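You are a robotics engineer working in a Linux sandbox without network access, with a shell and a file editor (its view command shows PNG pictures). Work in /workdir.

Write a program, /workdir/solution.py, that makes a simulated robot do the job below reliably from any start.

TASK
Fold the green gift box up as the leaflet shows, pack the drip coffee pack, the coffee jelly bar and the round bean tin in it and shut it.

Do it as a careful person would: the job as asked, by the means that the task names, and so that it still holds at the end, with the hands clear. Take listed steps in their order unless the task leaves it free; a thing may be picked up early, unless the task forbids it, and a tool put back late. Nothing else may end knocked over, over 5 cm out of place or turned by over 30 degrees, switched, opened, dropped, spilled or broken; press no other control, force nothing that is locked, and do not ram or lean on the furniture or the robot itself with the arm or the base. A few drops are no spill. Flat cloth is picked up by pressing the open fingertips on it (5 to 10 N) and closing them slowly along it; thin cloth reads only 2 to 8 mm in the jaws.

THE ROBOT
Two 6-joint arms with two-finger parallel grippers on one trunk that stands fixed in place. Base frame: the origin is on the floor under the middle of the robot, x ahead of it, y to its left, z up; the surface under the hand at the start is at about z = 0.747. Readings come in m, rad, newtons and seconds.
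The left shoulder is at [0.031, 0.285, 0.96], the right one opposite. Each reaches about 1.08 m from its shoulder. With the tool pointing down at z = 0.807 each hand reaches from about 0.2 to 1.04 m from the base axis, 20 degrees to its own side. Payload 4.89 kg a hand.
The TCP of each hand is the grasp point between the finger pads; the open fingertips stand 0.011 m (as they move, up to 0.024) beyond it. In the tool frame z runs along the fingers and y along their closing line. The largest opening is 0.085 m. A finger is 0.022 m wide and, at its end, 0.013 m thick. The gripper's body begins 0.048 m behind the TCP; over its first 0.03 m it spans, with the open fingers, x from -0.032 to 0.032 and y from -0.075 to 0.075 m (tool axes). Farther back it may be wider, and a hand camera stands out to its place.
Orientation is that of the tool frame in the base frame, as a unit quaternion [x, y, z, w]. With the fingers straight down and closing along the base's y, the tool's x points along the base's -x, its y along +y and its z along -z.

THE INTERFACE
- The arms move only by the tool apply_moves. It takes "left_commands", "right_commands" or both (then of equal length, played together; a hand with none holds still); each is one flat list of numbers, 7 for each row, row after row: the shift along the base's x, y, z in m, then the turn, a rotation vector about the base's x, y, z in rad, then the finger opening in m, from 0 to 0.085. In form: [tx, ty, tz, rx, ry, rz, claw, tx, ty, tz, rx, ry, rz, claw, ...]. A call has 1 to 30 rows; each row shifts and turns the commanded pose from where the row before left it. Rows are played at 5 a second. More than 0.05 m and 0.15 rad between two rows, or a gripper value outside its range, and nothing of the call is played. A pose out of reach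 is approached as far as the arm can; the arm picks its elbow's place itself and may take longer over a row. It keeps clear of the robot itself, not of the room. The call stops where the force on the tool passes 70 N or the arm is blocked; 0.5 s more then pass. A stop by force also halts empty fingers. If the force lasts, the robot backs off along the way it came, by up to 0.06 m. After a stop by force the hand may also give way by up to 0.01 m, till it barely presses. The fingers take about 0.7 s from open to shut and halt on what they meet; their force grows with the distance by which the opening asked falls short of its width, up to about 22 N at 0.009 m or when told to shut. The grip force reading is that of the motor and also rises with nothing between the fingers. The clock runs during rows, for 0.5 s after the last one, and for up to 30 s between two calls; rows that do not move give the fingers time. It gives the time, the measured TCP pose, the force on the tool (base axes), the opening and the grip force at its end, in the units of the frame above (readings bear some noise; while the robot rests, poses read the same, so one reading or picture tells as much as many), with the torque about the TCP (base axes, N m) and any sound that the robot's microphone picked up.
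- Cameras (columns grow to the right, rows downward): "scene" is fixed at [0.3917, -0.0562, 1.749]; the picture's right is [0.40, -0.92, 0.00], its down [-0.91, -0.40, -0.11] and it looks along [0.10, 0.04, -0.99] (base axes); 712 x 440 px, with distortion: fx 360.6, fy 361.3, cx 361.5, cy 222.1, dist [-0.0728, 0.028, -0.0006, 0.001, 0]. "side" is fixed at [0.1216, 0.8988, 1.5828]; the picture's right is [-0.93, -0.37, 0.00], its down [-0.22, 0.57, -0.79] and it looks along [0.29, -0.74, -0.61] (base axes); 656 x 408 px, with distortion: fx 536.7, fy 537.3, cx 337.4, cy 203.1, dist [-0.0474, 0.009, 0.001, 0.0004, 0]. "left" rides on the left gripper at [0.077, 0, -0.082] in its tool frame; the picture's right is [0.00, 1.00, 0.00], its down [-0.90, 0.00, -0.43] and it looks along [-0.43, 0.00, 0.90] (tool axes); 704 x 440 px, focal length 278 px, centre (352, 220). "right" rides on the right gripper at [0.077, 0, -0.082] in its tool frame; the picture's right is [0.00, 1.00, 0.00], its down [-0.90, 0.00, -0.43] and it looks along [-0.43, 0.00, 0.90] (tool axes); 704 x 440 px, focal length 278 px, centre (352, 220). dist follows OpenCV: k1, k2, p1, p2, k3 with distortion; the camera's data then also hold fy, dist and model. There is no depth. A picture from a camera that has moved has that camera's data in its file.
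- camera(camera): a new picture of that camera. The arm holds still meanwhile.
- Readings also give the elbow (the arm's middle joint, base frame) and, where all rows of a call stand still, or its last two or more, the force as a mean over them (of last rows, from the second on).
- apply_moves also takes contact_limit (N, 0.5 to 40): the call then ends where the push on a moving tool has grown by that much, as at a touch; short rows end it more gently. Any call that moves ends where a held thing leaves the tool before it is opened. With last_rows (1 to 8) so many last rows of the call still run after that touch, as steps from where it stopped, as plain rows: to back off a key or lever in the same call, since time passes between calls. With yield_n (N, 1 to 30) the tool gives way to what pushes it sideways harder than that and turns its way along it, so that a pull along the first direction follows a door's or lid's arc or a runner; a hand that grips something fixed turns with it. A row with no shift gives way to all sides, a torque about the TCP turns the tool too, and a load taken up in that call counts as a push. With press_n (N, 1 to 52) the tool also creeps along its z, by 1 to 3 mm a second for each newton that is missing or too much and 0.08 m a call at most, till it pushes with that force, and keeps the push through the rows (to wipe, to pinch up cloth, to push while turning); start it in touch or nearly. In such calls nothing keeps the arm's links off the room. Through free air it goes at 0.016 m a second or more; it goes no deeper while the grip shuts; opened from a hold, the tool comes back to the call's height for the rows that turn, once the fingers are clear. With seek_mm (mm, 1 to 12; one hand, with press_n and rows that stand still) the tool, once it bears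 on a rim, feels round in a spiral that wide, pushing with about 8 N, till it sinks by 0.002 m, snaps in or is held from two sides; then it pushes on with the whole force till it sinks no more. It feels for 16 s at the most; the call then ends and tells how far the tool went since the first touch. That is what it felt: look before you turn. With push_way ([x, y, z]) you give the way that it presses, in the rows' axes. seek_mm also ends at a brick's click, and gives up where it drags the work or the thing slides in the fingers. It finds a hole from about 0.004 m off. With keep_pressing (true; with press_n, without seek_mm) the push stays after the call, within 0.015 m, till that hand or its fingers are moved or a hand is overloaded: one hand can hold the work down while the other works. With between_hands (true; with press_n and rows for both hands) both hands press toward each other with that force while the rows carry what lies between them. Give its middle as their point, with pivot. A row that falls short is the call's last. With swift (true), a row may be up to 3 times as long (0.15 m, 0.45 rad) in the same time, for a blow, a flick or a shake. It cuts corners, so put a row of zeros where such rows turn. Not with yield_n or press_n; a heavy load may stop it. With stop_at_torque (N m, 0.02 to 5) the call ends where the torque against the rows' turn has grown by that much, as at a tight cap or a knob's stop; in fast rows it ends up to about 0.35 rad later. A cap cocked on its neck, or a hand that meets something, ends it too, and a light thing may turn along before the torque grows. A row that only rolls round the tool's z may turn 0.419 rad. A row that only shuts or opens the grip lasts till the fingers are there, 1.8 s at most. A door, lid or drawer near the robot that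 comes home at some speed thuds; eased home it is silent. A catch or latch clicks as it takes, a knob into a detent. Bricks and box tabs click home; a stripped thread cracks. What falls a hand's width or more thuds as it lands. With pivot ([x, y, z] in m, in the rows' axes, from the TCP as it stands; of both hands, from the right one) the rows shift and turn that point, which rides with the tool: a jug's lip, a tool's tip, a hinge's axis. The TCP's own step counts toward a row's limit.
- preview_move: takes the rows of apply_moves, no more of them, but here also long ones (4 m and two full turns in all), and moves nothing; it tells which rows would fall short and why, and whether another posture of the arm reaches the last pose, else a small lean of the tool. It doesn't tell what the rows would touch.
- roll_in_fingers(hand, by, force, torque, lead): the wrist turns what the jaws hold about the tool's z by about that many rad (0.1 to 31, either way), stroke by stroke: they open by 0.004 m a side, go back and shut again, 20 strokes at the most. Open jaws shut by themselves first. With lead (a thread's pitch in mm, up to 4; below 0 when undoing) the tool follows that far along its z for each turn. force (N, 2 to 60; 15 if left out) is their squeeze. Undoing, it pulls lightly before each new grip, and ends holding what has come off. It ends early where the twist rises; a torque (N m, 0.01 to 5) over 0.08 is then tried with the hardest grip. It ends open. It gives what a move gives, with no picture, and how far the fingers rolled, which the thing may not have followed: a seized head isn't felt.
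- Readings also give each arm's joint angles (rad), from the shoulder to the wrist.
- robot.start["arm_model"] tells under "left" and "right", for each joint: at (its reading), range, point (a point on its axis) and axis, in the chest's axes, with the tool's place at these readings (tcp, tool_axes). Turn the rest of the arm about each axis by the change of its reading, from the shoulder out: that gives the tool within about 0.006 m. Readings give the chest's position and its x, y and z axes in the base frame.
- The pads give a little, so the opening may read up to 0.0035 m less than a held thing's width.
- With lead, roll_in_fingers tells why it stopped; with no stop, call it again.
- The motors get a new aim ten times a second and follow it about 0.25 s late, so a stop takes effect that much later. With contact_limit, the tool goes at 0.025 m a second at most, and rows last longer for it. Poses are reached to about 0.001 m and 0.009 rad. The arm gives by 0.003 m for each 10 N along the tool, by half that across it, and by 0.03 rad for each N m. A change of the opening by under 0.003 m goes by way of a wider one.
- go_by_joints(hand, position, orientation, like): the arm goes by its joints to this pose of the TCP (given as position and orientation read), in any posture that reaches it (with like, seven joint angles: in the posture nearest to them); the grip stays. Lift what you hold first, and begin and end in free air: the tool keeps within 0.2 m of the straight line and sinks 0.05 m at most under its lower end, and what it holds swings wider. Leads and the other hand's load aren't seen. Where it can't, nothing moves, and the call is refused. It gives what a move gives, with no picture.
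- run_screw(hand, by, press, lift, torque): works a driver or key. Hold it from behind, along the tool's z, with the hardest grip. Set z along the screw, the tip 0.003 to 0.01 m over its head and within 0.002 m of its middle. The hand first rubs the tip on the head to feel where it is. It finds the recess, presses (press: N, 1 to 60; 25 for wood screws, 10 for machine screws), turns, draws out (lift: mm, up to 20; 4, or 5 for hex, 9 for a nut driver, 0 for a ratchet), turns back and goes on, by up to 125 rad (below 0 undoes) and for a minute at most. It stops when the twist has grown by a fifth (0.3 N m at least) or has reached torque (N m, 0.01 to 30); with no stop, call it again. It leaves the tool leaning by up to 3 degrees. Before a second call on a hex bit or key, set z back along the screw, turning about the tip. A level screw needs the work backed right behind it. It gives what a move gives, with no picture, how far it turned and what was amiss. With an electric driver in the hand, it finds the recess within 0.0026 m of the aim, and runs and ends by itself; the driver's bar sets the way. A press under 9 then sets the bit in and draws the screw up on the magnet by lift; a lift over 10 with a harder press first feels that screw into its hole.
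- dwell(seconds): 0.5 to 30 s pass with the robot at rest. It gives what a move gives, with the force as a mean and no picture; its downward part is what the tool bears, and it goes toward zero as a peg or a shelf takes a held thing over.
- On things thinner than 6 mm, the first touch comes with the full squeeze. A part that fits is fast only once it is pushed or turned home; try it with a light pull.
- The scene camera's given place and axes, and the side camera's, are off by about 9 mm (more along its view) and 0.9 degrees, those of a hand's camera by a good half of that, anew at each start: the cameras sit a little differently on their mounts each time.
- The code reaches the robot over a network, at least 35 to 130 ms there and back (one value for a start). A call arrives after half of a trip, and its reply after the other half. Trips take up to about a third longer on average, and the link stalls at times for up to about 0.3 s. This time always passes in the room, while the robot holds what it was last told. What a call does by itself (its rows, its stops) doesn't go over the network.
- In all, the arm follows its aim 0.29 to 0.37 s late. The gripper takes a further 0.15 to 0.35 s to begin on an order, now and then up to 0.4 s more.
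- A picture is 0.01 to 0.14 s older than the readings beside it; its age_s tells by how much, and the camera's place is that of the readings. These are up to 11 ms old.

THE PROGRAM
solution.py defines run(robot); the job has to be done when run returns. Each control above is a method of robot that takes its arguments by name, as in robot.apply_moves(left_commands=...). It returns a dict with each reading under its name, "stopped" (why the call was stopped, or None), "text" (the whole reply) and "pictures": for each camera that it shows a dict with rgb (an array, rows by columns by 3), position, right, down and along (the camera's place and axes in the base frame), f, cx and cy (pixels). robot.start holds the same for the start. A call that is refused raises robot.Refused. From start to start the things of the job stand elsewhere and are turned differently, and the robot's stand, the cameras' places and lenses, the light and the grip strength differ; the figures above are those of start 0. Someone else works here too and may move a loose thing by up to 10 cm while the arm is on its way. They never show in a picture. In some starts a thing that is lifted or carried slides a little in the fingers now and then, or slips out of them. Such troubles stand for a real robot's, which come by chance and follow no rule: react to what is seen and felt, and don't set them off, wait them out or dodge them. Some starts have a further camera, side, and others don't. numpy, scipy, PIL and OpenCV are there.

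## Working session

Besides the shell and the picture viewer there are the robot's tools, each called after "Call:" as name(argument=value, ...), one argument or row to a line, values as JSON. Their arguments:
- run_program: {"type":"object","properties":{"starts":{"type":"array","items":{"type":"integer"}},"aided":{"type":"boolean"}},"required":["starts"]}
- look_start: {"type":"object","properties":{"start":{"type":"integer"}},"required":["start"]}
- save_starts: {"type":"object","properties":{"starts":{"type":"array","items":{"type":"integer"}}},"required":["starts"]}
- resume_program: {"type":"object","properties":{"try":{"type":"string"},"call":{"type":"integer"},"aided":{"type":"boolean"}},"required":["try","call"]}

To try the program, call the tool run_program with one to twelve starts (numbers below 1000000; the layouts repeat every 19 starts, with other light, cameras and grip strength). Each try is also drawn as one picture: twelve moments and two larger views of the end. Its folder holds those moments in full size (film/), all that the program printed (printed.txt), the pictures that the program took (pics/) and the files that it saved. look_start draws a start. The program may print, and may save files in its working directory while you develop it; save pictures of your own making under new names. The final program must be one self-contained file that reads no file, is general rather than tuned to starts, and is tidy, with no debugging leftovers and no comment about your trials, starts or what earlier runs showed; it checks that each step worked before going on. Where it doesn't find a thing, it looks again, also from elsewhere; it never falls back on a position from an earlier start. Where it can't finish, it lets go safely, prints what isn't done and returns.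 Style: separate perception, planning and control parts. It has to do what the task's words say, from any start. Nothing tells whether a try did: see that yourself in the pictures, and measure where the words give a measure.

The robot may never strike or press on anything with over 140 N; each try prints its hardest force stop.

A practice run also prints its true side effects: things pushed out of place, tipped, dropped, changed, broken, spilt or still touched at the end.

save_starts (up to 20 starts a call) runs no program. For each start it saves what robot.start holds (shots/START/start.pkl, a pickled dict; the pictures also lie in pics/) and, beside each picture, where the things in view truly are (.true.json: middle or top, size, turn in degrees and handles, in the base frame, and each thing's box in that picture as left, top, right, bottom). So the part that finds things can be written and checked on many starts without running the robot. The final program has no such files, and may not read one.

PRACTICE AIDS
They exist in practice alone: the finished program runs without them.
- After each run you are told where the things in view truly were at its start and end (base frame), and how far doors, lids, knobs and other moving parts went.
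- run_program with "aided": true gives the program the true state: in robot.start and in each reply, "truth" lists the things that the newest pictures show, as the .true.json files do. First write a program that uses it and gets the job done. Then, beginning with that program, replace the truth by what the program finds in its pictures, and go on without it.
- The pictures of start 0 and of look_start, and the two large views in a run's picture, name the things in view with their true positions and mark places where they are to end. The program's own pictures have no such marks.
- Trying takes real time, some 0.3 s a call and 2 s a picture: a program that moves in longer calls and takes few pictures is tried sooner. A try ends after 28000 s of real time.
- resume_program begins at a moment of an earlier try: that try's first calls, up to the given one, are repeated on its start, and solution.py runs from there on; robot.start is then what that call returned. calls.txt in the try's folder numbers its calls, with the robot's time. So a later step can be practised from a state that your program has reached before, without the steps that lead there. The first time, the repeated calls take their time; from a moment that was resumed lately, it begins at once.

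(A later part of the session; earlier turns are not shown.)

Call:
run_program(
  starts=[304,305,306,307,308,309,310,311,312,313,314,315],
)

```text
start 304: the program ran to its end; ended at 801 s after 519 calls; force stops 0; side effects: none; picture: runs/078_start304/film.png
truly, at the start (base frame, m): green gift box middle [0.391, -0.059, 0.748], turned -87.0 degrees; drip coffee pack middle [0.584, 0.166, 0.758], turned -165.0 degrees; green gift box inside top [0.395, -0.058, 0.749], turned -87.0 degrees; coffee jelly bar middle [0.552, 0.256, 0.757], turned 16.0 degrees; round bean tin middle [0.524, -0.28, 0.758], turned -25.0 degrees; green gift box right lid wing middle [0.573, -0.155, 0.748], turned to 0.0 degrees (shut 90.0, open 0.0); green gift box right back ear middle [0.484, -0.167, 0.748], turned to 0.0 degrees (shut 90.0, open 0.0); green gift box right inner wall middle [0.402, -0.249, 0.748], turned to 0.0 degrees (shut 90.0, open 0.0); green gift box right wall top middle [0.4, -0.216, 0.748], turned to 0.0 degrees (shut 90.0, open 0.0); green gift box left lid wing middle [0.561, 0.058, 0.748], turned to 0.0 degrees (shut 90.0, open 0.0); leaflet middle [0.759, -0.46, 0.88], turned -90.0 degrees; green gift box right outer wall middle [0.398, -0.181, 0.748], turned to -0.0 degrees (shut 90.0, open 0.0); green gift box left back ear middle [0.471, 0.059, 0.748], turned to 0.0 degrees (shut 90.0, open 0.0); green gift box left inner wall middle [0.38, 0.132, 0.748], turned to 0.0 degrees (shut 90.0, open 0.0); green gift box lid middle [0.566, -0.049, 0.748], turned to -0.0 degrees (shut 90.0, open 0.0); green gift box back wall middle [0.479, -0.054, 0.748], turned to -0.0 degrees (shut 90.0, open 0.0)
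truly, at the end (base frame, m): green gift box middle [0.599, 0.026, 0.748], turned -93.0 degrees; drip coffee pack middle [0.602, 0.077, 0.76], turned 177.0 degrees; green gift box inside top [0.603, 0.026, 0.749], turned -93.0 degrees; coffee jelly bar middle [0.595, -0.034, 0.759], turned -3.0 degrees; round bean tin middle [0.596, 0.015, 0.76], turned -28.0 degrees; green gift box right wall top middle [0.594, -0.063, 0.812], turned to 88.7 degrees (shut 90.0, open 0.0); green gift box left wall top middle [0.603, 0.115, 0.812], turned to 87.0 degrees (shut 90.0, open 0.0); green gift box right lid wing middle [0.594, -0.057, 0.788], turned to 89.0 degrees (shut 90.0, open 0.0); green gift box left lid wing middle [0.603, 0.109, 0.788], turned to 89.0 degrees (shut 90.0, open 0.0); green gift box right outer wall middle [0.594, -0.065, 0.78], turned to 89.6 degrees (shut 90.0, open 0.0); green gift box left outer wall middle [0.604, 0.117, 0.78], turned to 89.6 degrees (shut 90.0, open 0.0); green gift box right inner wall middle [0.594, -0.06, 0.781], turned to 90.7 degrees (shut 90.0, open 0.0); green gift box left inner wall middle [0.603, 0.112, 0.781], turned to 92.3 degrees (shut 90.0, open 0.0); green gift box right back ear middle [0.625, -0.064, 0.778], turned to 89.5 degrees (shut 90.0, open 0.0); green gift box left front ear middle [0.572, 0.116, 0.778], turned to 89.5 degrees (shut 90.0, open 0.0); green gift box right front ear middle [0.563, -0.061, 0.778], turned to 89.5 degrees (shut 90.0, open 0.0)
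truly, parts that move: green gift box right lid wing turns from 90 (shut) to 0 (open) degrees: 0 at the start, -9.2 to 93.6 on the way, 89 at the end; green gift box right back ear turns from 90 (shut) to 0 (open) degrees: 0 at the start, 0 to 139.9 on the way, 89.5 at the end; green gift box right inner wall turns from 90 (shut) to 0 (open) degrees: 0 at the start, 0 to 94.4 on the way, 90.7 at the end; green gift box right wall top turns from 90 (shut) to 0 (open) degrees: 0 at the start, -0.2 to 101.7 on the way, 88.7 at the end; green gift box left lid wing turns from 90 (shut) to 0 (open) degrees: 0 at the start, 0 to 94.6 on the way, 89 at the end; green gift box right outer wall turns from 90 (shut) to 0 (open) degrees: -0 at the start, -0 to 90.4 on the way, 89.6 at the end; green gift box left back ear turns from 90 (shut) to 0 (open) degrees: 0 at the start, 0 to 138 on the way, 89.5 at the end; green gift box left inner wall turns from 90 (shut) to 0 (open) degrees: 0 at the start, 0 to 96 on the way, 92.3 at the end
The box is folded, packed and shut.

start 305: the program ran to its end; ended at 744 s after 452 calls; force stops 0; side effects: none; picture: runs/078_start305/film.png
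truly, at the start (base frame, m): green gift box middle [0.687, -0.023, 0.748], turned -108.0 degrees; drip coffee pack middle [0.653, 0.31, 0.758], turned 94.0 degrees; green gift box inside top [0.691, -0.024, 0.749], turned -108.0 degrees; coffee jelly bar middle [0.779, 0.296, 0.757], turned -14.0 degrees; round bean tin middle [0.582, -0.368, 0.758], turned -103.0 degrees; green gift box right inner wall middle [0.628, -0.205, 0.748], turned to 0.0 degrees (shut 90.0, open 0.0); green gift box right wall top middle [0.639, -0.173, 0.748], turned to 0.0 degrees (shut 90.0, open 0.0); green gift box right outer wall middle [0.649, -0.14, 0.748], turned to -0.0 degrees (shut 90.0, open 0.0); green gift box right front ear middle [0.57, -0.104, 0.748], turned to -0.0 degrees (shut 90.0, open 0.0); green gift box right back ear middle [0.735, -0.158, 0.748], turned to 0.0 degrees (shut 90.0, open 0.0); green gift box left front ear middle [0.64, 0.111, 0.748], turned to -0.0 degrees (shut 90.0, open 0.0); green gift box left inner wall middle [0.746, 0.159, 0.748], turned to 0.0 degrees (shut 90.0, open 0.0); green gift box left wall top middle [0.736, 0.126, 0.748], turned to 0.0 degrees (shut 90.0, open 0.0); green gift box front wall middle [0.604, 0.004, 0.748], turned to 0.0 degrees (shut 90.0, open 0.0); green gift box right lid wing middle [0.822, -0.179, 0.748], turned to 0.0 degrees (shut 90.0, open 0.0); green gift box left outer wall middle [0.725, 0.094, 0.748], turned to -0.0 degrees (shut 90.0, open 0.0)
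truly, at the end (base frame, m): green gift box middle [0.601, 0.068, 0.748], turned -92.0 degrees; drip coffee pack middle [0.606, 0.118, 0.76], turned 177.0 degrees; green gift box inside top [0.605, 0.068, 0.749], turned -92.0 degrees; coffee jelly bar middle [0.599, 0.011, 0.759], turned -3.0 degrees; round bean tin middle [0.599, 0.059, 0.76], turned -104.0 degrees; green gift box left wall top middle [0.605, 0.157, 0.812], turned to 88.6 degrees (shut 90.0, open 0.0); green gift box right wall top middle [0.597, -0.02, 0.812], turned to 87.4 degrees (shut 90.0, open 0.0); green gift box left lid wing middle [0.603, 0.151, 0.788], turned to 89.0 degrees (shut 90.0, open 0.0); green gift box right lid wing middle [0.596, -0.014, 0.788], turned to 89.0 degrees (shut 90.0, open 0.0); green gift box left outer wall middle [0.605, 0.159, 0.78], turned to 89.6 degrees (shut 90.0, open 0.0); green gift box left inner wall middle [0.605, 0.154, 0.781], turned to 90.8 degrees (shut 90.0, open 0.0); green gift box right outer wall middle [0.597, -0.023, 0.78], turned to 89.6 degrees (shut 90.0, open 0.0); green gift box left front ear middle [0.573, 0.158, 0.779], turned to 89.5 degrees (shut 90.0, open 0.0); green gift box right inner wall middle [0.597, -0.017, 0.781], turned to 91.9 degrees (shut 90.0, open 0.0); green gift box right back ear middle [0.628, -0.021, 0.778], turned to 89.5 degrees (shut 90.0, open 0.0); green gift box left back ear middle [0.636, 0.156, 0.778], turned to 89.5 degrees (shut 90.0, open 0.0)
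truly, parts that move: green gift box right inner wall turns from 90 (shut) to 0 (open) degrees: 0 at the start, 0 to 92.7 on the way, 91.9 at the end; green gift box right wall top turns from 90 (shut) to 0 (open) degrees: 0 at the start, 0 to 103 on the way, 87.4 at the end; green gift box right outer wall turns from 90 (shut) to 0 (open) degrees: -0 at the start, -0.5 to 90.4 on the way, 89.6 at the end; green gift box right front ear turns from 90 (shut) to 0 (open) degrees: -0 at the start, -0 to 135.1 on the way, 89.5 at the end; green gift box right back ear turns from 90 (shut) to 0 (open) degrees: 0 at the start, 0 to 140.6 on the way, 89.5 at the end; green gift box left front ear turns from 90 (shut) to 0 (open) degrees: -0 at the start, -0 to 134.4 on the way, 89.5 at the end; green gift box left inner wall turns from 90 (shut) to 0 (open) degrees: 0 at the start, 0 to 107.4 on the way, 90.8 at the end; green gift box left wall top turns from 90 (shut) to 0 (open) degrees: 0 at the start, -0.1 to 102.6 on the way, 88.6 at the end
The box is folded, packed and shut.

start 306: the program ran to its end; ended at 854 s after 531 calls; force stops 0; side effects: none; picture: runs/078_start306/film.png
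truly, at the start (base frame, m): green gift box middle [0.577, 0.059, 0.748], turned -86.0 degrees; drip coffee pack middle [0.732, 0.291, 0.758], turned 34.0 degrees; green gift box inside top [0.581, 0.059, 0.749], turned -86.0 degrees; coffee jelly bar middle [0.576, 0.313, 0.758], turned 148.0 degrees; round bean tin middle [0.675, -0.263, 0.758], turned 147.0 degrees; green gift box left inner wall middle [0.562, 0.249, 0.748], turned to -0.0 degrees (shut 90.0, open 0.0); green gift box left wall top middle [0.565, 0.215, 0.748], turned to -0.0 degrees (shut 90.0, open 0.0); green gift box left outer wall middle [0.567, 0.181, 0.748], turned to -0.0 degrees (shut 90.0, open 0.0); green gift box left back ear middle [0.654, 0.178, 0.748], turned to 0.0 degrees (shut 90.0, open 0.0); green gift box right inner wall middle [0.591, -0.132, 0.748], turned to -0.0 degrees (shut 90.0, open 0.0); green gift box left front ear middle [0.482, 0.165, 0.748], turned to -0.0 degrees (shut 90.0, open 0.0); green gift box right wall top middle [0.589, -0.098, 0.748], turned to -0.0 degrees (shut 90.0, open 0.0); green gift box right outer wall middle [0.586, -0.064, 0.748], turned to -0.0 degrees (shut 90.0, open 0.0); green gift box right front ear middle [0.499, -0.061, 0.748], turned to -0.0 degrees (shut 90.0, open 0.0); green gift box left lid wing middle [0.744, 0.178, 0.748], turned to 0.0 degrees (shut 90.0, open 0.0); green gift box right back ear middle [0.671, -0.048, 0.748], turned to 0.0 degrees (shut 90.0, open 0.0)
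truly, at the end (base frame, m): green gift box middle [0.603, 0.113, 0.748], turned -93.0 degrees; drip coffee pack middle [0.608, 0.163, 0.76], turned -3.0 degrees; green gift box inside top [0.607, 0.113, 0.749], turned -93.0 degrees; coffee jelly bar middle [0.604, 0.051, 0.759], turned 177.0 degrees; green gift box left wall top middle [0.607, 0.202, 0.812], turned to 88.6 degrees (shut 90.0, open 0.0); green gift box right wall top middle [0.599, 0.025, 0.812], turned to 88.6 degrees (shut 90.0, open 0.0); green gift box left lid wing middle [0.606, 0.196, 0.788], turned to 89.0 degrees (shut 90.0, open 0.0); green gift box right lid wing middle [0.599, 0.031, 0.788], turned to 89.0 degrees (shut 90.0, open 0.0); green gift box left outer wall middle [0.607, 0.204, 0.78], turned to 89.6 degrees (shut 90.0, open 0.0); green gift box right outer wall middle [0.599, 0.022, 0.78], turned to 89.6 degrees (shut 90.0, open 0.0); green gift box left inner wall middle [0.606, 0.199, 0.781], turned to 90.8 degrees (shut 90.0, open 0.0); green gift box right inner wall middle [0.599, 0.028, 0.781], turned to 90.7 degrees (shut 90.0, open 0.0); green gift box left front ear middle [0.575, 0.203, 0.778], turned to 89.5 degrees (shut 90.0, open 0.0); green gift box right back ear middle [0.63, 0.023, 0.778], turned to 89.5 degrees (shut 90.0, open 0.0); green gift box left back ear middle [0.638, 0.2, 0.778], turned to 89.5 degrees (shut 90.0, open 0.0); green gift box right front ear middle [0.567, 0.026, 0.778], turned to 89.5 degrees (shut 90.0, open 0.0)
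truly, parts that move: green gift box left inner wall turns from 90 (shut) to 0 (open) degrees: -0 at the start, -0 to 96.1 on the way, 90.8 at the end; green gift box left wall top turns from 90 (shut) to 0 (open) degrees: -0 at the start, -0.3 to 102.3 on the way, 88.6 at the end; green gift box left outer wall turns from 90 (shut) to 0 (open) degrees: -0 at the start, -0.5 to 90.3 on the way, 89.6 at the end; green gift box left back ear turns from 90 (shut) to 0 (open) degrees: 0 at the start, 0 to 139.4 on the way, 89.5 at the end; green gift box right inner wall turns from 90 (shut) to 0 (open) degrees: -0 at the start, -0 to 106.8 on the way, 90.7 at the end; green gift box left front ear turns from 90 (shut) to 0 (open) degrees: -0 at the start, -0 to 134.5 on the way, 89.5 at the end; green gift box right wall top turns from 90 (shut) to 0 (open) degrees: -0 at the start, -0 to 102.5 on the way, 88.6 at the end; green gift box right outer wall turns from 90 (shut) to 0 (open) degrees: -0 at the start, -0.5 to 90.3 on the way, 89.6 at the end
Trouble: stopped in row 7 (right hand): the held thing left the tool.
The box is folded, packed and shut.

start 307: the program ran to its end; ended at 884 s after 546 calls; force stops 0; side effects: none; picture: runs/078_start307/film.png
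truly, at the start (base frame, m): green gift box middle [0.642, 0.098, 0.748], turned -72.0 degrees; drip coffee pack middle [0.875, 0.339, 0.758], turned 31.0 degrees; green gift box inside top [0.646, 0.099, 0.749], turned -72.0 degrees; coffee jelly bar middle [0.854, 0.203, 0.759], turned 39.0 degrees; round bean tin middle [0.691, -0.2, 0.758], turned 104.0 degrees; green gift box right inner wall middle [0.701, -0.084, 0.748], turned to -0.0 degrees (shut 90.0, open 0.0); green gift box right front ear middle [0.595, -0.037, 0.748], turned to -0.0 degrees (shut 90.0, open 0.0); green gift box right wall top middle [0.69, -0.052, 0.748], turned to -0.0 degrees (shut 90.0, open 0.0); green gift box right outer wall middle [0.68, -0.019, 0.748], turned to -0.0 degrees (shut 90.0, open 0.0); green gift box right back ear middle [0.759, 0.016, 0.748], turned to 0.0 degrees (shut 90.0, open 0.0); green gift box front wall middle [0.559, 0.071, 0.748], turned to 0.0 degrees (shut 90.0, open 0.0); green gift box left inner wall middle [0.584, 0.28, 0.748], turned to -0.0 degrees (shut 90.0, open 0.0); green gift box left wall top middle [0.594, 0.247, 0.748], turned to -0.0 degrees (shut 90.0, open 0.0); green gift box back wall middle [0.726, 0.125, 0.748], turned to -0.0 degrees (shut 90.0, open 0.0); green gift box left outer wall middle [0.604, 0.215, 0.748], turned to 0.0 degrees (shut 90.0, open 0.0); green gift box left back ear middle [0.69, 0.232, 0.748], turned to 0.0 degrees (shut 90.0, open 0.0)
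truly, at the end (base frame, m): green gift box middle [0.595, 0.061, 0.748], turned -91.0 degrees; drip coffee pack middle [0.597, 0.116, 0.76], turned -2.0 degrees; green gift box inside top [0.599, 0.061, 0.749], turned -91.0 degrees; coffee jelly bar middle [0.588, 0.01, 0.759], turned -22.0 degrees; round bean tin middle [0.591, 0.057, 0.76], turned 98.0 degrees; green gift box right wall top middle [0.594, -0.028, 0.812], turned to 88.5 degrees (shut 90.0, open 0.0); green gift box left wall top middle [0.596, 0.15, 0.812], turned to 87.8 degrees (shut 90.0, open 0.0); green gift box right lid wing middle [0.591, -0.022, 0.796], turned to 88.9 degrees (shut 90.0, open 0.0); green gift box left lid wing middle [0.593, 0.144, 0.796], turned to 88.9 degrees (shut 90.0, open 0.0); green gift box right outer wall middle [0.594, -0.03, 0.78], turned to 89.6 degrees (shut 90.0, open 0.0); green gift box left outer wall middle [0.596, 0.152, 0.78], turned to 89.6 degrees (shut 90.0, open 0.0); green gift box right inner wall middle [0.594, -0.025, 0.781], turned to 90.9 degrees (shut 90.0, open 0.0); green gift box left inner wall middle [0.596, 0.147, 0.781], turned to 91.5 degrees (shut 90.0, open 0.0); green gift box right back ear middle [0.625, -0.028, 0.778], turned to 89.5 degrees (shut 90.0, open 0.0); green gift box right front ear middle [0.562, -0.027, 0.779], turned to 89.5 degrees (shut 90.0, open 0.0); green gift box left front ear middle [0.564, 0.15, 0.779], turned to 89.5 degrees (shut 90.0, open 0.0)
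truly, parts that move: green gift box right inner wall turns from 90 (shut) to 0 (open) degrees: -0 at the start, -0 to 104.8 on the way, 90.9 at the end; green gift box right front ear turns from 90 (shut) to 0 (open) degrees: -0 at the start, -0 to 139.1 on the way, 89.5 at the end; green gift box right wall top turns from 90 (shut) to 0 (open) degrees: -0 at the start, -0 to 102.6 on the way, 88.5 at the end; green gift box right outer wall turns from 90 (shut) to 0 (open) degrees: -0 at the start, -0 to 92 on the way, 89.6 at the end; green gift box right back ear turns from 90 (shut) to 0 (open) degrees: 0 at the start, 0 to 142.1 on the way, 89.5 at the end; green gift box front wall turns from 90 (shut) to 0 (open) degrees: 0 at the start, -26.1 to 136.5 on the way, 88.4 at the end; green gift box left inner wall turns from 90 (shut) to 0 (open) degrees: -0 at the start, -0 to 94.5 on the way, 91.5 at the end; green gift box left wall top turns from 90 (shut) to 0 (open) degrees: -0 at the start, -0 to 102.8 on the way, 87.8 at the end
Trouble: something keeps the lid from coming level.
Trouble: something keeps the lid from coming level.
Trouble: something keeps the lid from coming level.
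Trouble: something keeps the lid from coming level.
Could not shut the lid: it failed at every try.
Not done: shut the lid.

start 308: the program ran to its end; ended at 743 s after 486 calls; force stops 0; side effects: none; picture: runs/078_start308/film.png
truly, at the start (base frame, m): green gift box middle [0.591, 0.075, 0.748], turned -53.0 degrees; drip coffee pack middle [0.657, 0.33, 0.759], turned -118.0 degrees; green gift box inside top [0.594, 0.078, 0.749], turned -53.0 degrees; coffee jelly bar middle [0.762, 0.303, 0.759], turned -56.0 degrees; round bean tin middle [0.691, -0.338, 0.758], turned 154.0 degrees; green gift box right front ear middle [0.589, -0.067, 0.748], turned to -0.0 degrees (shut 90.0, open 0.0); green gift box left back ear middle [0.592, 0.218, 0.748], turned to 0.0 degrees (shut 90.0, open 0.0); green gift box left lid wing middle [0.668, 0.266, 0.748], turned to -0.0 degrees (shut 90.0, open 0.0); green gift box left inner wall middle [0.476, 0.228, 0.748], turned to -0.0 degrees (shut 90.0, open 0.0); green gift box left wall top middle [0.496, 0.201, 0.748], turned to -0.0 degrees (shut 90.0, open 0.0); green gift box front wall middle [0.52, 0.023, 0.748], turned to -0.0 degrees (shut 90.0, open 0.0); green gift box left outer wall middle [0.517, 0.174, 0.748], turned to 0.0 degrees (shut 90.0, open 0.0); green gift box right outer wall middle [0.664, -0.023, 0.748], turned to -0.0 degrees (shut 90.0, open 0.0); green gift box right wall top middle [0.685, -0.051, 0.748], turned to -0.0 degrees (shut 90.0, open 0.0); green gift box right inner wall middle [0.705, -0.078, 0.748], turned to -0.0 degrees (shut 90.0, open 0.0); green gift box back wall middle [0.661, 0.128, 0.748], turned to -0.0 degrees (shut 90.0, open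 0.0)
truly, at the end (base frame, m): green gift box middle [0.594, 0.07, 0.748], turned -92.0 degrees; drip coffee pack middle [0.598, 0.121, 0.76], turned 179.0 degrees; green gift box inside top [0.598, 0.07, 0.749], turned -92.0 degrees; coffee jelly bar middle [0.592, 0.011, 0.759], turned -1.0 degrees; round bean tin middle [0.594, 0.058, 0.76], turned 149.0 degrees; green gift box left wall top middle [0.596, 0.159, 0.812], turned to 88.3 degrees (shut 90.0, open 0.0); green gift box right wall top middle [0.591, -0.019, 0.812], turned to 88.3 degrees (shut 90.0, open 0.0); green gift box left lid wing middle [0.595, 0.153, 0.788], turned to 89.0 degrees (shut 90.0, open 0.0); green gift box right lid wing middle [0.591, -0.013, 0.788], turned to 89.0 degrees (shut 90.0, open 0.0); green gift box left outer wall middle [0.596, 0.161, 0.78], turned to 89.6 degrees (shut 90.0, open 0.0); green gift box right outer wall middle [0.591, -0.021, 0.78], turned to 89.6 degrees (shut 90.0, open 0.0); green gift box left inner wall middle [0.596, 0.156, 0.781], turned to 91.1 degrees (shut 90.0, open 0.0); green gift box left front ear middle [0.564, 0.16, 0.779], turned to 89.5 degrees (shut 90.0, open 0.0); green gift box right inner wall middle [0.591, -0.016, 0.781], turned to 91.1 degrees (shut 90.0, open 0.0); green gift box left back ear middle [0.627, 0.158, 0.778], turned to 89.5 degrees (shut 90.0, open 0.0); green gift box right back ear middle [0.622, -0.019, 0.778], turned to 89.5 degrees (shut 90.0, open 0.0)
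truly, parts that move: green gift box right front ear turns from 90 (shut) to 0 (open) degrees: -0 at the start, -0 to 136.1 on the way, 89.5 at the end; green gift box left back ear turns from 90 (shut) to 0 (open) degrees: 0 at the start, 0 to 140 on the way, 89.5 at the end; green gift box left lid wing turns from 90 (shut) to 0 (open) degrees: -0 at the start, -0 to 94.9 on the way, 89 at the end; green gift box left inner wall turns from 90 (shut) to 0 (open) degrees: -0 at the start, -0 to 97.3 on the way, 91.1 at the end; green gift box left wall top turns from 90 (shut) to 0 (open) degrees: -0 at the start, -0.3 to 101.5 on the way, 88.3 at the end; green gift box front wall turns from 90 (shut) to 0 (open) degrees: -0 at the start, -25.7 to 136.7 on the way, 88.7 at the end; green gift box left outer wall turns from 90 (shut) to 0 (open) degrees: 0 at the start, -0.1 to 92.3 on the way, 89.6 at the end; green gift box right outer wall turns from 90 (shut) to 0 (open) degrees: -0 at the start, -0 to 92.4 on the way, 89.6 at the end
The box is folded, packed and shut.

start 309: the program ran to its end; ended at 683 s after 434 calls; force stops 0; side effects: none; picture: runs/078_start309/film.png
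truly, at the start (base frame, m): green gift box middle [0.719, 0.025, 0.748], turned 125.0 degrees; drip coffee pack middle [0.633, 0.453, 0.758], turned 66.0 degrees; green gift box inside top [0.715, 0.022, 0.749], turned 125.0 degrees; coffee jelly bar middle [0.96, 0.32, 0.757], turned -126.0 degrees; round bean tin middle [0.655, -0.379, 0.758], turned 170.0 degrees; green gift box tuck flap middle [0.508, -0.125, 0.748], turned to -0.0 degrees (shut 90.0, open 0.0); green gift box left lid wing middle [0.637, -0.164, 0.748], turned to 0.0 degrees (shut 90.0, open 0.0); green gift box lid middle [0.576, -0.077, 0.748], turned to -0.0 degrees (shut 90.0, open 0.0); green gift box right lid wing middle [0.514, 0.01, 0.748], turned to 0.0 degrees (shut 90.0, open 0.0); green gift box back wall middle [0.647, -0.026, 0.748], turned to -0.0 degrees (shut 90.0, open 0.0); green gift box left back ear middle [0.714, -0.118, 0.748], turned to 0.0 degrees (shut 90.0, open 0.0); green gift box right inner wall middle [0.608, 0.18, 0.748], turned to 0.0 degrees (shut 90.0, open 0.0); green gift box right back ear middle [0.583, 0.067, 0.748], turned to 0.0 degrees (shut 90.0, open 0.0); green gift box right front ear middle [0.724, 0.167, 0.748], turned to -0.0 degrees (shut 90.0, open 0.0); green gift box right wall top middle [0.628, 0.153, 0.748], turned to 0.0 degrees (shut 90.0, open 0.0); green gift box left outer wall middle [0.79, -0.076, 0.748], turned to -0.0 degrees (shut 90.0, open 0.0)
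truly, at the end (base frame, m): green gift box middle [0.644, 0.069, 0.748], turned -91.0 degrees; drip coffee pack middle [0.648, 0.118, 0.76], turned 1.0 degrees; round bean tin middle [0.643, 0.057, 0.76], turned 170.0 degrees; green gift box right wall top middle [0.642, -0.02, 0.812], turned to 88.4 degrees (shut 90.0, open 0.0); green gift box left wall top middle [0.646, 0.158, 0.812], turned to 88.4 degrees (shut 90.0, open 0.0); green gift box right lid wing middle [0.641, -0.014, 0.789], turned to 89.0 degrees (shut 90.0, open 0.0); green gift box left lid wing middle [0.645, 0.152, 0.789], turned to 89.0 degrees (shut 90.0, open 0.0); green gift box right outer wall middle [0.642, -0.022, 0.78], turned to 89.6 degrees (shut 90.0, open 0.0); green gift box left outer wall middle [0.646, 0.16, 0.78], turned to 89.6 degrees (shut 90.0, open 0.0); green gift box right inner wall middle [0.642, -0.017, 0.781], turned to 91.0 degrees (shut 90.0, open 0.0); green gift box left inner wall middle [0.646, 0.155, 0.781], turned to 90.9 degrees (shut 90.0, open 0.0); green gift box left front ear middle [0.614, 0.159, 0.779], turned to 89.5 degrees (shut 90.0, open 0.0); green gift box right front ear middle [0.61, -0.019, 0.779], turned to 89.5 degrees (shut 90.0, open 0.0); green gift box left back ear middle [0.677, 0.157, 0.778], turned to 89.5 degrees (shut 90.0, open 0.0); green gift box lid middle [0.645, 0.069, 0.813], turned to 89.0 degrees (shut 90.0, open 0.0); green gift box tuck flap middle [0.59, 0.07, 0.785], turned to 90.5 degrees (shut 90.0, open 0.0)
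truly, parts that move: green gift box tuck flap turns from 90 (shut) to 0 (open) degrees: -0 at the start, -0 to 140.1 on the way, 90.5 at the end; green gift box left lid wing turns from 90 (shut) to 0 (open) degrees: 0 at the start, 0 to 92.6 on the way, 89 at the end; green gift box lid turns from 90 (shut) to 0 (open) degrees: -0 at the start, -6.6 to 89 on the way, 89 at the end; green gift box right lid wing turns from 90 (shut) to 0 (open) degrees: 0 at the start, -8.8 to 95 on the way, 89 at the end; green gift box back wall turns from 90 (shut) to 0 (open) degrees: -0 at the start, -0 to 90.2 on the way, 90.2 at the end; green gift box left back ear turns from 90 (shut) to 0 (open) degrees: 0 at the start, 0 to 135.8 on the way, 89.5 at the end; green gift box right inner wall turns from 90 (shut) to 0 (open) degrees: 0 at the start, 0 to 107.1 on the way, 91 at the end; green gift box right back ear turns from 90 (shut) to 0 (open) degrees: 0 at the start, 0 to 138.2 on the way, 89.5 at the end
The box is folded, packed and shut.

start 310: the program ran to its end; ended at 770 s after 481 calls; force stops 0; side effects: none; picture: runs/078_start310/film.png
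truly, at the start (base frame, m): green gift box middle [0.684, 0.066, 0.748], turned -46.0 degrees; drip coffee pack middle [0.8, 0.398, 0.758], turned -82.0 degrees; green gift box inside top [0.687, 0.069, 0.749], turned -46.0 degrees; coffee jelly bar middle [0.888, 0.399, 0.757], turned -110.0 degrees; round bean tin middle [0.766, -0.199, 0.758], turned 126.0 degrees; green gift box front wall middle [0.621, 0.005, 0.748], turned to 0.0 degrees (shut 90.0, open 0.0); green gift box right front ear middle [0.701, -0.075, 0.748], turned to -0.0 degrees (shut 90.0, open 0.0); green gift box left front ear middle [0.543, 0.087, 0.748], turned to -0.0 degrees (shut 90.0, open 0.0); green gift box left lid wing middle [0.735, 0.265, 0.748], turned to 0.0 degrees (shut 90.0, open 0.0); green gift box right outer wall middle [0.77, -0.022, 0.748], turned to -0.0 degrees (shut 90.0, open 0.0); green gift box right wall top middle [0.794, -0.046, 0.748], turned to 0.0 degrees (shut 90.0, open 0.0); green gift box left back ear middle [0.666, 0.208, 0.748], turned to 0.0 degrees (shut 90.0, open 0.0); green gift box right inner wall middle [0.817, -0.07, 0.748], turned to 0.0 degrees (shut 90.0, open 0.0); green gift box left outer wall middle [0.598, 0.154, 0.748], turned to -0.0 degrees (shut 90.0, open 0.0); green gift box left inner wall middle [0.55, 0.203, 0.748], turned to -0.0 degrees (shut 90.0, open 0.0); green gift box left wall top middle [0.574, 0.179, 0.748], turned to -0.0 degrees (shut 90.0, open 0.0)
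truly, at the end (base frame, m): green gift box middle [0.645, 0.067, 0.748], turned -92.0 degrees; green gift box inside top [0.649, 0.067, 0.749], turned -92.0 degrees; round bean tin middle [0.645, 0.058, 0.76], turned 121.0 degrees; green gift box right wall top middle [0.642, -0.022, 0.812], turned to 87.3 degrees (shut 90.0, open 0.0); green gift box left wall top middle [0.647, 0.156, 0.812], turned to 88.3 degrees (shut 90.0, open 0.0); green gift box right lid wing middle [0.643, -0.016, 0.789], turned to 89.0 degrees (shut 90.0, open 0.0); green gift box left lid wing middle [0.648, 0.15, 0.789], turned to 89.0 degrees (shut 90.0, open 0.0); green gift box right outer wall middle [0.642, -0.024, 0.78], turned to 89.6 degrees (shut 90.0, open 0.0); green gift box left outer wall middle [0.647, 0.158, 0.78], turned to 89.6 degrees (shut 90.0, open 0.0); green gift box right inner wall middle [0.642, -0.019, 0.781], turned to 92.1 degrees (shut 90.0, open 0.0); green gift box left inner wall middle [0.647, 0.153, 0.781], turned to 91.0 degrees (shut 90.0, open 0.0); green gift box right back ear middle [0.674, -0.023, 0.779], turned to 89.5 degrees (shut 90.0, open 0.0); green gift box left front ear middle [0.616, 0.156, 0.779], turned to 89.5 degrees (shut 90.0, open 0.0); green gift box left back ear middle [0.679, 0.155, 0.779], turned to 89.5 degrees (shut 90.0, open 0.0); green gift box right front ear middle [0.611, -0.021, 0.779], turned to 89.5 degrees (shut 90.0, open 0.0); green gift box lid middle [0.647, 0.067, 0.813], turned to 89.9 degrees (shut 90.0, open 0.0)
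truly, parts that move: green gift box front wall turns from 90 (shut) to 0 (open) degrees: 0 at the start, -25.5 to 135.6 on the way, 88.7 at the end; green gift box right front ear turns from 90 (shut) to 0 (open) degrees: -0 at the start, -0 to 135.5 on the way, 89.5 at the end; green gift box left front ear turns from 90 (shut) to 0 (open) degrees: -0 at the start, -0 to 134.8 on the way, 89.5 at the end; green gift box left lid wing turns from 90 (shut) to 0 (open) degrees: 0 at the start, 0 to 96.7 on the way, 89 at the end; green gift box right outer wall turns from 90 (shut) to 0 (open) degrees: -0 at the start, -0 to 90.9 on the way, 89.6 at the end; green gift box right wall top turns from 90 (shut) to 0 (open) degrees: 0 at the start, -0.3 to 103.2 on the way, 87.3 at the end; green gift box left back ear turns from 90 (shut) to 0 (open) degrees: 0 at the start, 0 to 137.5 on the way, 89.5 at the end; green gift box right inner wall turns from 90 (shut) to 0 (open) degrees: 0 at the start, 0 to 92.7 on the way, 92.1 at the end
The box is folded, packed and shut.

start 311: the program ran to its end; ended at 746 s after 474 calls; force stops 0; side effects: none; picture: runs/078_start311/film.png
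truly, at the start (base frame, m): green gift box middle [0.696, 0.031, 0.748], turned -69.0 degrees; drip coffee pack middle [0.672, 0.372, 0.758], turned 31.0 degrees; green gift box inside top [0.7, 0.033, 0.749], turned -69.0 degrees; coffee jelly bar middle [0.81, 0.257, 0.757], turned 35.0 degrees; round bean tin middle [0.635, -0.395, 0.758], turned -12.0 degrees; green gift box right front ear middle [0.656, -0.105, 0.748], turned to -0.0 degrees (shut 90.0, open 0.0); green gift box left inner wall middle [0.628, 0.21, 0.748], turned to 0.0 degrees (shut 90.0, open 0.0); green gift box front wall middle [0.614, 0.0, 0.748], turned to 0.0 degrees (shut 90.0, open 0.0); green gift box left wall top middle [0.64, 0.178, 0.748], turned to 0.0 degrees (shut 90.0, open 0.0); green gift box right outer wall middle [0.74, -0.084, 0.748], turned to -0.0 degrees (shut 90.0, open 0.0); green gift box right wall top middle [0.752, -0.116, 0.748], turned to 0.0 degrees (shut 90.0, open 0.0); green gift box left outer wall middle [0.653, 0.146, 0.748], turned to -0.0 degrees (shut 90.0, open 0.0); green gift box right inner wall middle [0.764, -0.147, 0.748], turned to 0.0 degrees (shut 90.0, open 0.0); green gift box left back ear middle [0.737, 0.168, 0.748], turned to 0.0 degrees (shut 90.0, open 0.0); green gift box left front ear middle [0.575, 0.106, 0.748], turned to -0.0 degrees (shut 90.0, open 0.0); green gift box left lid wing middle [0.823, 0.193, 0.748], turned to 0.0 degrees (shut 90.0, open 0.0)
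truly, at the end (base frame, m): green gift box middle [0.647, 0.061, 0.748], turned -91.0 degrees; drip coffee pack middle [0.648, 0.111, 0.76], turned -2.0 degrees; green gift box inside top [0.651, 0.061, 0.749], turned -91.0 degrees; coffee jelly bar middle [0.648, 0.003, 0.759], turned 0.0 degrees; round bean tin middle [0.643, 0.053, 0.76], turned -13.0 degrees; green gift box right wall top middle [0.645, -0.027, 0.812], turned to 88.2 degrees (shut 90.0, open 0.0); green gift box left wall top middle [0.649, 0.15, 0.812], turned to 88.5 degrees (shut 90.0, open 0.0); green gift box right lid wing middle [0.645, -0.022, 0.788], turned to 89.0 degrees (shut 90.0, open 0.0); green gift box right outer wall middle [0.645, -0.03, 0.78], turned to 89.6 degrees (shut 90.0, open 0.0); green gift box left lid wing middle [0.649, 0.144, 0.788], turned to 89.0 degrees (shut 90.0, open 0.0); green gift box right inner wall middle [0.645, -0.025, 0.781], turned to 91.2 degrees (shut 90.0, open 0.0); green gift box left outer wall middle [0.649, 0.152, 0.78], turned to 89.6 degrees (shut 90.0, open 0.0); green gift box right back ear middle [0.676, -0.028, 0.778], turned to 89.5 degrees (shut 90.0, open 0.0); green gift box right front ear middle [0.613, -0.027, 0.779], turned to 89.5 degrees (shut 90.0, open 0.0); green gift box left inner wall middle [0.649, 0.147, 0.781], turned to 90.9 degrees (shut 90.0, open 0.0); green gift box left front ear middle [0.617, 0.151, 0.779], turned to 89.5 degrees (shut 90.0, open 0.0)
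truly, parts that move: green gift box right front ear turns from 90 (shut) to 0 (open) degrees: -0 at the start, -0.1 to 137.9 on the way, 89.5 at the end; green gift box left inner wall turns from 90 (shut) to 0 (open) degrees: 0 at the start, 0 to 96.5 on the way, 90.9 at the end; green gift box front wall turns from 90 (shut) to 0 (open) degrees: 0 at the start, -24.1 to 137.1 on the way, 88.8 at the end; green gift box left wall top turns from 90 (shut) to 0 (open) degrees: 0 at the start, -0.4 to 103.4 on the way, 88.5 at the end; green gift box right outer wall turns from 90 (shut) to 0 (open) degrees: -0 at the start, -0.5 to 90.4 on the way, 89.6 at the end; green gift box right wall top turns from 90 (shut) to 0 (open) degrees: 0 at the start, 0 to 102.7 on the way, 88.2 at the end; green gift box left outer wall turns from 90 (shut) to 0 (open) degrees: -0 at the start, -0.5 to 90.4 on the way, 89.6 at the end; green gift box right inner wall turns from 90 (shut) to 0 (open) degrees: 0 at the start, 0 to 96.6 on the way, 91.2 at the end
The box is folded, packed and shut.

start 312: the program ran to its end; ended at 747 s after 473 calls; force stops 0; side effects: none; picture: runs/078_start312/film.png
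truly, at the start (base frame, m): green gift box middle [0.707, 0.159, 0.748], turned -61.0 degrees; drip coffee pack middle [0.71, 0.468, 0.758], turned -36.0 degrees; green gift box inside top [0.71, 0.161, 0.749], turned -61.0 degrees; coffee jelly bar middle [0.882, 0.33, 0.759], turned -61.0 degrees; round bean tin middle [0.702, -0.23, 0.758], turned -28.0 degrees; green gift box left inner wall middle [0.613, 0.326, 0.748], turned to -0.0 degrees (shut 90.0, open 0.0); green gift box left wall top middle [0.63, 0.296, 0.748], turned to -0.0 degrees (shut 90.0, open 0.0); green gift box left back ear middle [0.726, 0.3, 0.748], turned to 0.0 degrees (shut 90.0, open 0.0); green gift box right front ear middle [0.687, 0.018, 0.748], turned to -0.0 degrees (shut 90.0, open 0.0); green gift box left outer wall middle [0.646, 0.267, 0.748], turned to 0.0 degrees (shut 90.0, open 0.0); green gift box left lid wing middle [0.808, 0.339, 0.748], turned to 0.0 degrees (shut 90.0, open 0.0); green gift box front wall middle [0.63, 0.116, 0.748], turned to 0.0 degrees (shut 90.0, open 0.0); green gift box right outer wall middle [0.767, 0.052, 0.748], turned to -0.0 degrees (shut 90.0, open 0.0); green gift box right wall top middle [0.784, 0.022, 0.748], turned to -0.0 degrees (shut 90.0, open 0.0); green gift box left front ear middle [0.576, 0.216, 0.748], turned to 0.0 degrees (shut 90.0, open 0.0); green gift box right inner wall middle [0.8, -0.007, 0.748], turned to -0.0 degrees (shut 90.0, open 0.0)
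truly, at the end (base frame, m): green gift box middle [0.586, 0.057, 0.748], turned -90.0 degrees; drip coffee pack middle [0.589, 0.107, 0.76], turned -2.0 degrees; green gift box inside top [0.59, 0.057, 0.749], turned -90.0 degrees; coffee jelly bar middle [0.588, 0.003, 0.759], turned 2.0 degrees; round bean tin middle [0.587, 0.047, 0.76], turned -28.0 degrees; green gift box right wall top middle [0.586, -0.032, 0.812], turned to 88.6 degrees (shut 90.0, open 0.0); green gift box left wall top middle [0.587, 0.145, 0.812], turned to 87.5 degrees (shut 90.0, open 0.0); green gift box right lid wing middle [0.585, -0.026, 0.788], turned to 89.0 degrees (shut 90.0, open 0.0); green gift box right outer wall middle [0.586, -0.035, 0.78], turned to 89.6 degrees (shut 90.0, open 0.0); green gift box right inner wall middle [0.586, -0.029, 0.781], turned to 90.8 degrees (shut 90.0, open 0.0); green gift box right front ear middle [0.554, -0.032, 0.779], turned to 89.5 degrees (shut 90.0, open 0.0); green gift box left lid wing middle [0.586, 0.139, 0.788], turned to 89.0 degrees (shut 90.0, open 0.0); green gift box right back ear middle [0.617, -0.032, 0.778], turned to 89.5 degrees (shut 90.0, open 0.0); green gift box left outer wall middle [0.587, 0.148, 0.78], turned to 89.6 degrees (shut 90.0, open 0.0); green gift box left inner wall middle [0.587, 0.142, 0.781], turned to 91.9 degrees (shut 90.0, open 0.0); green gift box left front ear middle [0.555, 0.145, 0.779], turned to 89.5 degrees (shut 90.0, open 0.0)
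truly, parts that move: green gift box left inner wall turns from 90 (shut) to 0 (open) degrees: -0 at the start, -0 to 92.5 on the way, 91.9 at the end; green gift box left wall top turns from 90 (shut) to 0 (open) degrees: -0 at the start, -0.1 to 103.6 on the way, 87.5 at the end; green gift box left back ear turns from 90 (shut) to 0 (open) degrees: 0 at the start, 0 to 137.6 on the way, 89.5 at the end; green gift box right front ear turns from 90 (shut) to 0 (open) degrees: -0 at the start, -0.2 to 133.2 on the way, 89.5 at the end; green gift box left outer wall turns from 90 (shut) to 0 (open) degrees: 0 at the start, -0.6 to 90.6 on the way, 89.6 at the end; green gift box left lid wing turns from 90 (shut) to 0 (open) degrees: 0 at the start, 0 to 94 on the way, 89 at the end; green gift box front wall turns from 90 (shut) to 0 (open) degrees: 0 at the start, -26.3 to 137.3 on the way, 88.6 at the end; green gift box right outer wall turns from 90 (shut) to 0 (open) degrees: -0 at the start, -0.5 to 90.4 on the way, 89.6 at the end
The box is folded, packed and shut.

start 313: the program ran to its end; ended at 792 s after 523 calls; force stops 0; side effects: none; picture: runs/078_start313/film.png
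truly, at the start (base frame, m): green gift box middle [0.751, -0.028, 0.748], turned -83.0 degrees; drip coffee pack middle [0.823, 0.254, 0.758], turned -75.0 degrees; green gift box inside top [0.755, -0.027, 0.749], turned -83.0 degrees; coffee jelly bar middle [0.685, 0.322, 0.757], turned 58.0 degrees; round bean tin middle [0.788, -0.318, 0.758], turned 115.0 degrees; green gift box right front ear middle [0.679, -0.151, 0.748], turned to -0.0 degrees (shut 90.0, open 0.0); green gift box right inner wall middle [0.775, -0.217, 0.748], turned to 0.0 degrees (shut 90.0, open 0.0); green gift box right wall top middle [0.771, -0.184, 0.748], turned to 0.0 degrees (shut 90.0, open 0.0); green gift box right outer wall middle [0.766, -0.15, 0.748], turned to -0.0 degrees (shut 90.0, open 0.0); green gift box front wall middle [0.664, -0.039, 0.748], turned to 0.0 degrees (shut 90.0, open 0.0); green gift box right back ear middle [0.851, -0.129, 0.748], turned to 0.0 degrees (shut 90.0, open 0.0); green gift box left inner wall middle [0.727, 0.162, 0.748], turned to 0.0 degrees (shut 90.0, open 0.0); green gift box left front ear middle [0.651, 0.074, 0.748], turned to -0.0 degrees (shut 90.0, open 0.0); green gift box left wall top middle [0.731, 0.128, 0.748], turned to 0.0 degrees (shut 90.0, open 0.0); green gift box left outer wall middle [0.736, 0.094, 0.748], turned to -0.0 degrees (shut 90.0, open 0.0); green gift box back wall middle [0.838, -0.017, 0.748], turned to -0.0 degrees (shut 90.0, open 0.0)
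truly, at the end (base frame, m): green gift box middle [0.64, 0.067, 0.748], turned -90.0 degrees; drip coffee pack middle [0.642, 0.117, 0.76], turned 0.0 degrees; green gift box inside top [0.644, 0.067, 0.749], turned -90.0 degrees; coffee jelly bar middle [0.641, 0.005, 0.759], turned -1.0 degrees; round bean tin middle [0.639, 0.055, 0.76], turned 113.0 degrees; green gift box left wall top middle [0.639, 0.156, 0.812], turned to 88.9 degrees (shut 90.0, open 0.0); green gift box right wall top middle [0.641, -0.022, 0.812], turned to 88.7 degrees (shut 90.0, open 0.0); green gift box left lid wing middle [0.639, 0.15, 0.788], turned to 89.0 degrees (shut 90.0, open 0.0); green gift box right lid wing middle [0.64, -0.016, 0.788], turned to 89.0 degrees (shut 90.0, open 0.0); green gift box left outer wall middle [0.639, 0.158, 0.78], turned to 89.6 degrees (shut 90.0, open 0.0); green gift box right outer wall middle [0.641, -0.024, 0.78], turned to 89.6 degrees (shut 90.0, open 0.0); green gift box left inner wall middle [0.639, 0.153, 0.781], turned to 90.5 degrees (shut 90.0, open 0.0); green gift box right inner wall middle [0.641, -0.019, 0.781], turned to 90.7 degrees (shut 90.0, open 0.0); green gift box left back ear middle [0.67, 0.156, 0.778], turned to 89.5 degrees (shut 90.0, open 0.0); green gift box left front ear middle [0.607, 0.155, 0.779], turned to 89.5 degrees (shut 90.0, open 0.0); green gift box right back ear middle [0.671, -0.021, 0.778], turned to 89.5 degrees (shut 90.0, open 0.0)
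truly, parts that move: green gift box right front ear turns from 90 (shut) to 0 (open) degrees: -0 at the start, -0 to 136.4 on the way, 89.5 at the end; green gift box right inner wall turns from 90 (shut) to 0 (open) degrees: 0 at the start, 0 to 96.8 on the way, 90.7 at the end; green gift box right wall top turns from 90 (shut) to 0 (open) degrees: 0 at the start, -0.1 to 103.9 on the way, 88.7 at the end; green gift box right outer wall turns from 90 (shut) to 0 (open) degrees: -0 at the start, -0.5 to 90.4 on the way, 89.6 at the end; green gift box front wall turns from 90 (shut) to 0 (open) degrees: 0 at the start, -25.4 to 136.5 on the way, 88.5 at the end; green gift box right back ear turns from 90 (shut) to 0 (open) degrees: 0 at the start, 0 to 141 on the way, 89.5 at the end; green gift box left inner wall turns from 90 (shut) to 0 (open) degrees: 0 at the start, 0 to 97.4 on the way, 90.5 at the end; green gift box left front ear turns from 90 (shut) to 0 (open) degrees: -0 at the start, -0 to 135.2 on the way, 89.5 at the end
Trouble: the coffee jelly bar is not in the fingers.
The box is folded, packed and shut.

start 314: the program ran to its end; ended at 798 s after 488 calls; force stops 0; side effects: none; picture: runs/078_start314/film.png
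truly, at the start (base frame, m): green gift box middle [0.677, -0.052, 0.748], turned -98.0 degrees; drip coffee pack middle [0.665, 0.262, 0.758], turned 97.0 degrees; green gift box inside top [0.681, -0.052, 0.749], turned -98.0 degrees; coffee jelly bar middle [0.722, 0.346, 0.757], turned -180.0 degrees; round bean tin middle [0.62, -0.37, 0.758], turned -73.0 degrees; green gift box right front ear middle [0.575, -0.151, 0.748], turned to -0.0 degrees (shut 90.0, open 0.0); green gift box right inner wall middle [0.649, -0.241, 0.748], turned to 0.0 degrees (shut 90.0, open 0.0); green gift box right wall top middle [0.654, -0.207, 0.748], turned to 0.0 degrees (shut 90.0, open 0.0); green gift box right outer wall middle [0.659, -0.173, 0.748], turned to -0.0 degrees (shut 90.0, open 0.0); green gift box front wall middle [0.59, -0.039, 0.748], turned to 0.0 degrees (shut 90.0, open 0.0); green gift box right back ear middle [0.746, -0.176, 0.748], turned to 0.0 degrees (shut 90.0, open 0.0); green gift box left inner wall middle [0.705, 0.137, 0.748], turned to 0.0 degrees (shut 90.0, open 0.0); green gift box left wall top middle [0.7, 0.104, 0.748], turned to 0.0 degrees (shut 90.0, open 0.0); green gift box left front ear middle [0.608, 0.073, 0.748], turned to -0.0 degrees (shut 90.0, open 0.0); green gift box left outer wall middle [0.695, 0.07, 0.748], turned to -0.0 degrees (shut 90.0, open 0.0); green gift box back wall middle [0.764, -0.065, 0.748], turned to -0.0 degrees (shut 90.0, open 0.0)
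truly, at the end (base frame, m): green gift box middle [0.654, 0.066, 0.748], turned -86.0 degrees; drip coffee pack middle [0.654, 0.116, 0.76], turned -176.0 degrees; green gift box inside top [0.658, 0.066, 0.749], turned -86.0 degrees; coffee jelly bar middle [0.658, 0.009, 0.759], turned -175.0 degrees; round bean tin middle [0.656, 0.057, 0.76], turned -74.0 degrees; green gift box right wall top middle [0.661, -0.023, 0.812], turned to 88.3 degrees (shut 90.0, open 0.0); green gift box left wall top middle [0.648, 0.154, 0.812], turned to 88.4 degrees (shut 90.0, open 0.0); green gift box right lid wing middle [0.66, -0.017, 0.789], turned to 89.0 degrees (shut 90.0, open 0.0); green gift box left lid wing middle [0.648, 0.148, 0.789], turned to 89.0 degrees (shut 90.0, open 0.0); green gift box right outer wall middle [0.661, -0.025, 0.78], turned to 89.6 degrees (shut 90.0, open 0.0); green gift box left outer wall middle [0.648, 0.156, 0.78], turned to 89.6 degrees (shut 90.0, open 0.0); green gift box right inner wall middle [0.66, -0.02, 0.781], turned to 91.0 degrees (shut 90.0, open 0.0); green gift box right front ear middle [0.629, -0.025, 0.779], turned to 89.5 degrees (shut 90.0, open 0.0); green gift box left inner wall middle [0.648, 0.151, 0.781], turned to 90.9 degrees (shut 90.0, open 0.0); green gift box left back ear middle [0.679, 0.156, 0.778], turned to 89.5 degrees (shut 90.0, open 0.0); green gift box right back ear middle [0.692, -0.021, 0.778], turned to 89.5 degrees (shut 90.0, open 0.0)
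truly, parts that move: green gift box right front ear turns from 90 (shut) to 0 (open) degrees: -0 at the start, -0 to 131.5 on the way, 89.5 at the end; green gift box right inner wall turns from 90 (shut) to 0 (open) degrees: 0 at the start, 0 to 96.2 on the way, 91 at the end; green gift box right wall top turns from 90 (shut) to 0 (open) degrees: 0 at the start, -0.4 to 102.3 on the way, 88.3 at the end; green gift box right outer wall turns from 90 (shut) to 0 (open) degrees: -0 at the start, -0 to 91.2 on the way, 89.6 at the end; green gift box front wall turns from 90 (shut) to 0 (open) degrees: 0 at the start, -25 to 136.3 on the way, 88.9 at the end; green gift box right back ear turns from 90 (shut) to 0 (open) degrees: 0 at the start, 0 to 138.7 on the way, 89.5 at the end; green gift box left inner wall turns from 90 (shut) to 0 (open) degrees: 0 at the start, 0 to 94.8 on the way, 90.9 at the end; green gift box left wall top turns from 90 (shut) to 0 (open) degrees: 0 at the start, 0 to 103.3 on the way, 88.4 at the end
The box is folded, packed and shut.

start 315: the program ran to its end; ended at 709 s after 455 calls; force stops 0; side effects: none; picture: runs/078_start315/film.png
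truly, at the start (base frame, m): green gift box middle [0.502, 0.049, 0.748], turned -98.0 degrees; drip coffee pack middle [0.675, 0.518, 0.758], turned 150.0 degrees; green gift box inside top [0.506, 0.048, 0.749], turned -98.0 degrees; coffee jelly bar middle [0.648, 0.374, 0.757], turned -29.0 degrees; round bean tin middle [0.498, -0.275, 0.758], turned -62.0 degrees; green gift box right back ear middle [0.572, -0.075, 0.748], turned to 0.0 degrees (shut 90.0, open 0.0); green gift box right outer wall middle [0.485, -0.073, 0.748], turned to -0.0 degrees (shut 90.0, open 0.0); green gift box right wall top middle [0.481, -0.107, 0.748], turned to 0.0 degrees (shut 90.0, open 0.0); green gift box right inner wall middle [0.476, -0.141, 0.748], turned to 0.0 degrees (shut 90.0, open 0.0); green gift box right lid wing middle [0.662, -0.081, 0.748], turned to 0.0 degrees (shut 90.0, open 0.0); green gift box back wall middle [0.589, 0.037, 0.748], turned to -0.0 degrees (shut 90.0, open 0.0); green gift box right front ear middle [0.401, -0.052, 0.748], turned to -0.0 degrees (shut 90.0, open 0.0); green gift box left inner wall middle [0.528, 0.238, 0.748], turned to 0.0 degrees (shut 90.0, open 0.0); green gift box lid middle [0.675, 0.025, 0.748], turned to -0.0 degrees (shut 90.0, open 0.0); green gift box left wall top middle [0.523, 0.205, 0.748], turned to 0.0 degrees (shut 90.0, open 0.0); green gift box front wall middle [0.415, 0.061, 0.748], turned to 0.0 degrees (shut 90.0, open 0.0)
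truly, at the end (base frame, m): green gift box middle [0.6, 0.067, 0.748], turned -96.0 degrees; drip coffee pack middle [0.612, 0.12, 0.76], turned 173.0 degrees; green gift box inside top [0.604, 0.067, 0.749], turned -96.0 degrees; coffee jelly bar middle [0.594, 0.011, 0.759], turned -11.0 degrees; round bean tin middle [0.6, 0.06, 0.76], turned -71.0 degrees; green gift box right wall top middle [0.591, -0.021, 0.812], turned to 88.1 degrees (shut 90.0, open 0.0); green gift box left wall top middle [0.61, 0.155, 0.812], turned to 87.4 degrees (shut 90.0, open 0.0); green gift box right lid wing middle [0.592, -0.015, 0.789], turned to 89.0 degrees (shut 90.0, open 0.0); green gift box left lid wing middle [0.61, 0.149, 0.789], turned to 89.0 degrees (shut 90.0, open 0.0); green gift box right outer wall middle [0.591, -0.023, 0.78], turned to 89.6 degrees (shut 90.0, open 0.0); green gift box left outer wall middle [0.61, 0.158, 0.78], turned to 89.6 degrees (shut 90.0, open 0.0); green gift box right back ear middle [0.622, -0.024, 0.779], turned to 89.5 degrees (shut 90.0, open 0.0); green gift box right inner wall middle [0.591, -0.018, 0.781], turned to 91.3 degrees (shut 90.0, open 0.0); green gift box left front ear middle [0.579, 0.158, 0.778], turned to 89.5 degrees (shut 90.0, open 0.0); green gift box left inner wall middle [0.609, 0.152, 0.781], turned to 92.0 degrees (shut 90.0, open 0.0); green gift box right front ear middle [0.56, -0.018, 0.778], turned to 89.5 degrees (shut 90.0, open 0.0)
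truly, parts that move: green gift box right back ear turns from 90 (shut) to 0 (open) degrees: 0 at the start, 0 to 141.2 on the way, 89.5 at the end; green gift box right outer wall turns from 90 (shut) to 0 (open) degrees: -0 at the start, -0.5 to 90.4 on the way, 89.6 at the end; green gift box right wall top turns from 90 (shut) to 0 (open) degrees: 0 at the start, -0.2 to 103.3 on the way, 88.1 at the end; green gift box right inner wall turns from 90 (shut) to 0 (open) degrees: 0 at the start, 0 to 105.1 on the way, 91.3 at the end; green gift box right lid wing turns from 90 (shut) to 0 (open) degrees: 0 at the start, -8.2 to 94.3 on the way, 89 at the end; green gift box back wall turns from 90 (shut) to 0 (open) degrees: -0 at the start, -0.1 to 89.5 on the way, 89.4 at the end; green gift box right front ear turns from 90 (shut) to 0 (open) degrees: -0 at the start, -0 to 139.3 on the way, 89.5 at the end; green gift box left inner wall turns from 90 (shut) to 0 (open) degrees: 0 at the start, 0 to 93.1 on the way, 92 at the end
The box is folded, packed and shut.
```

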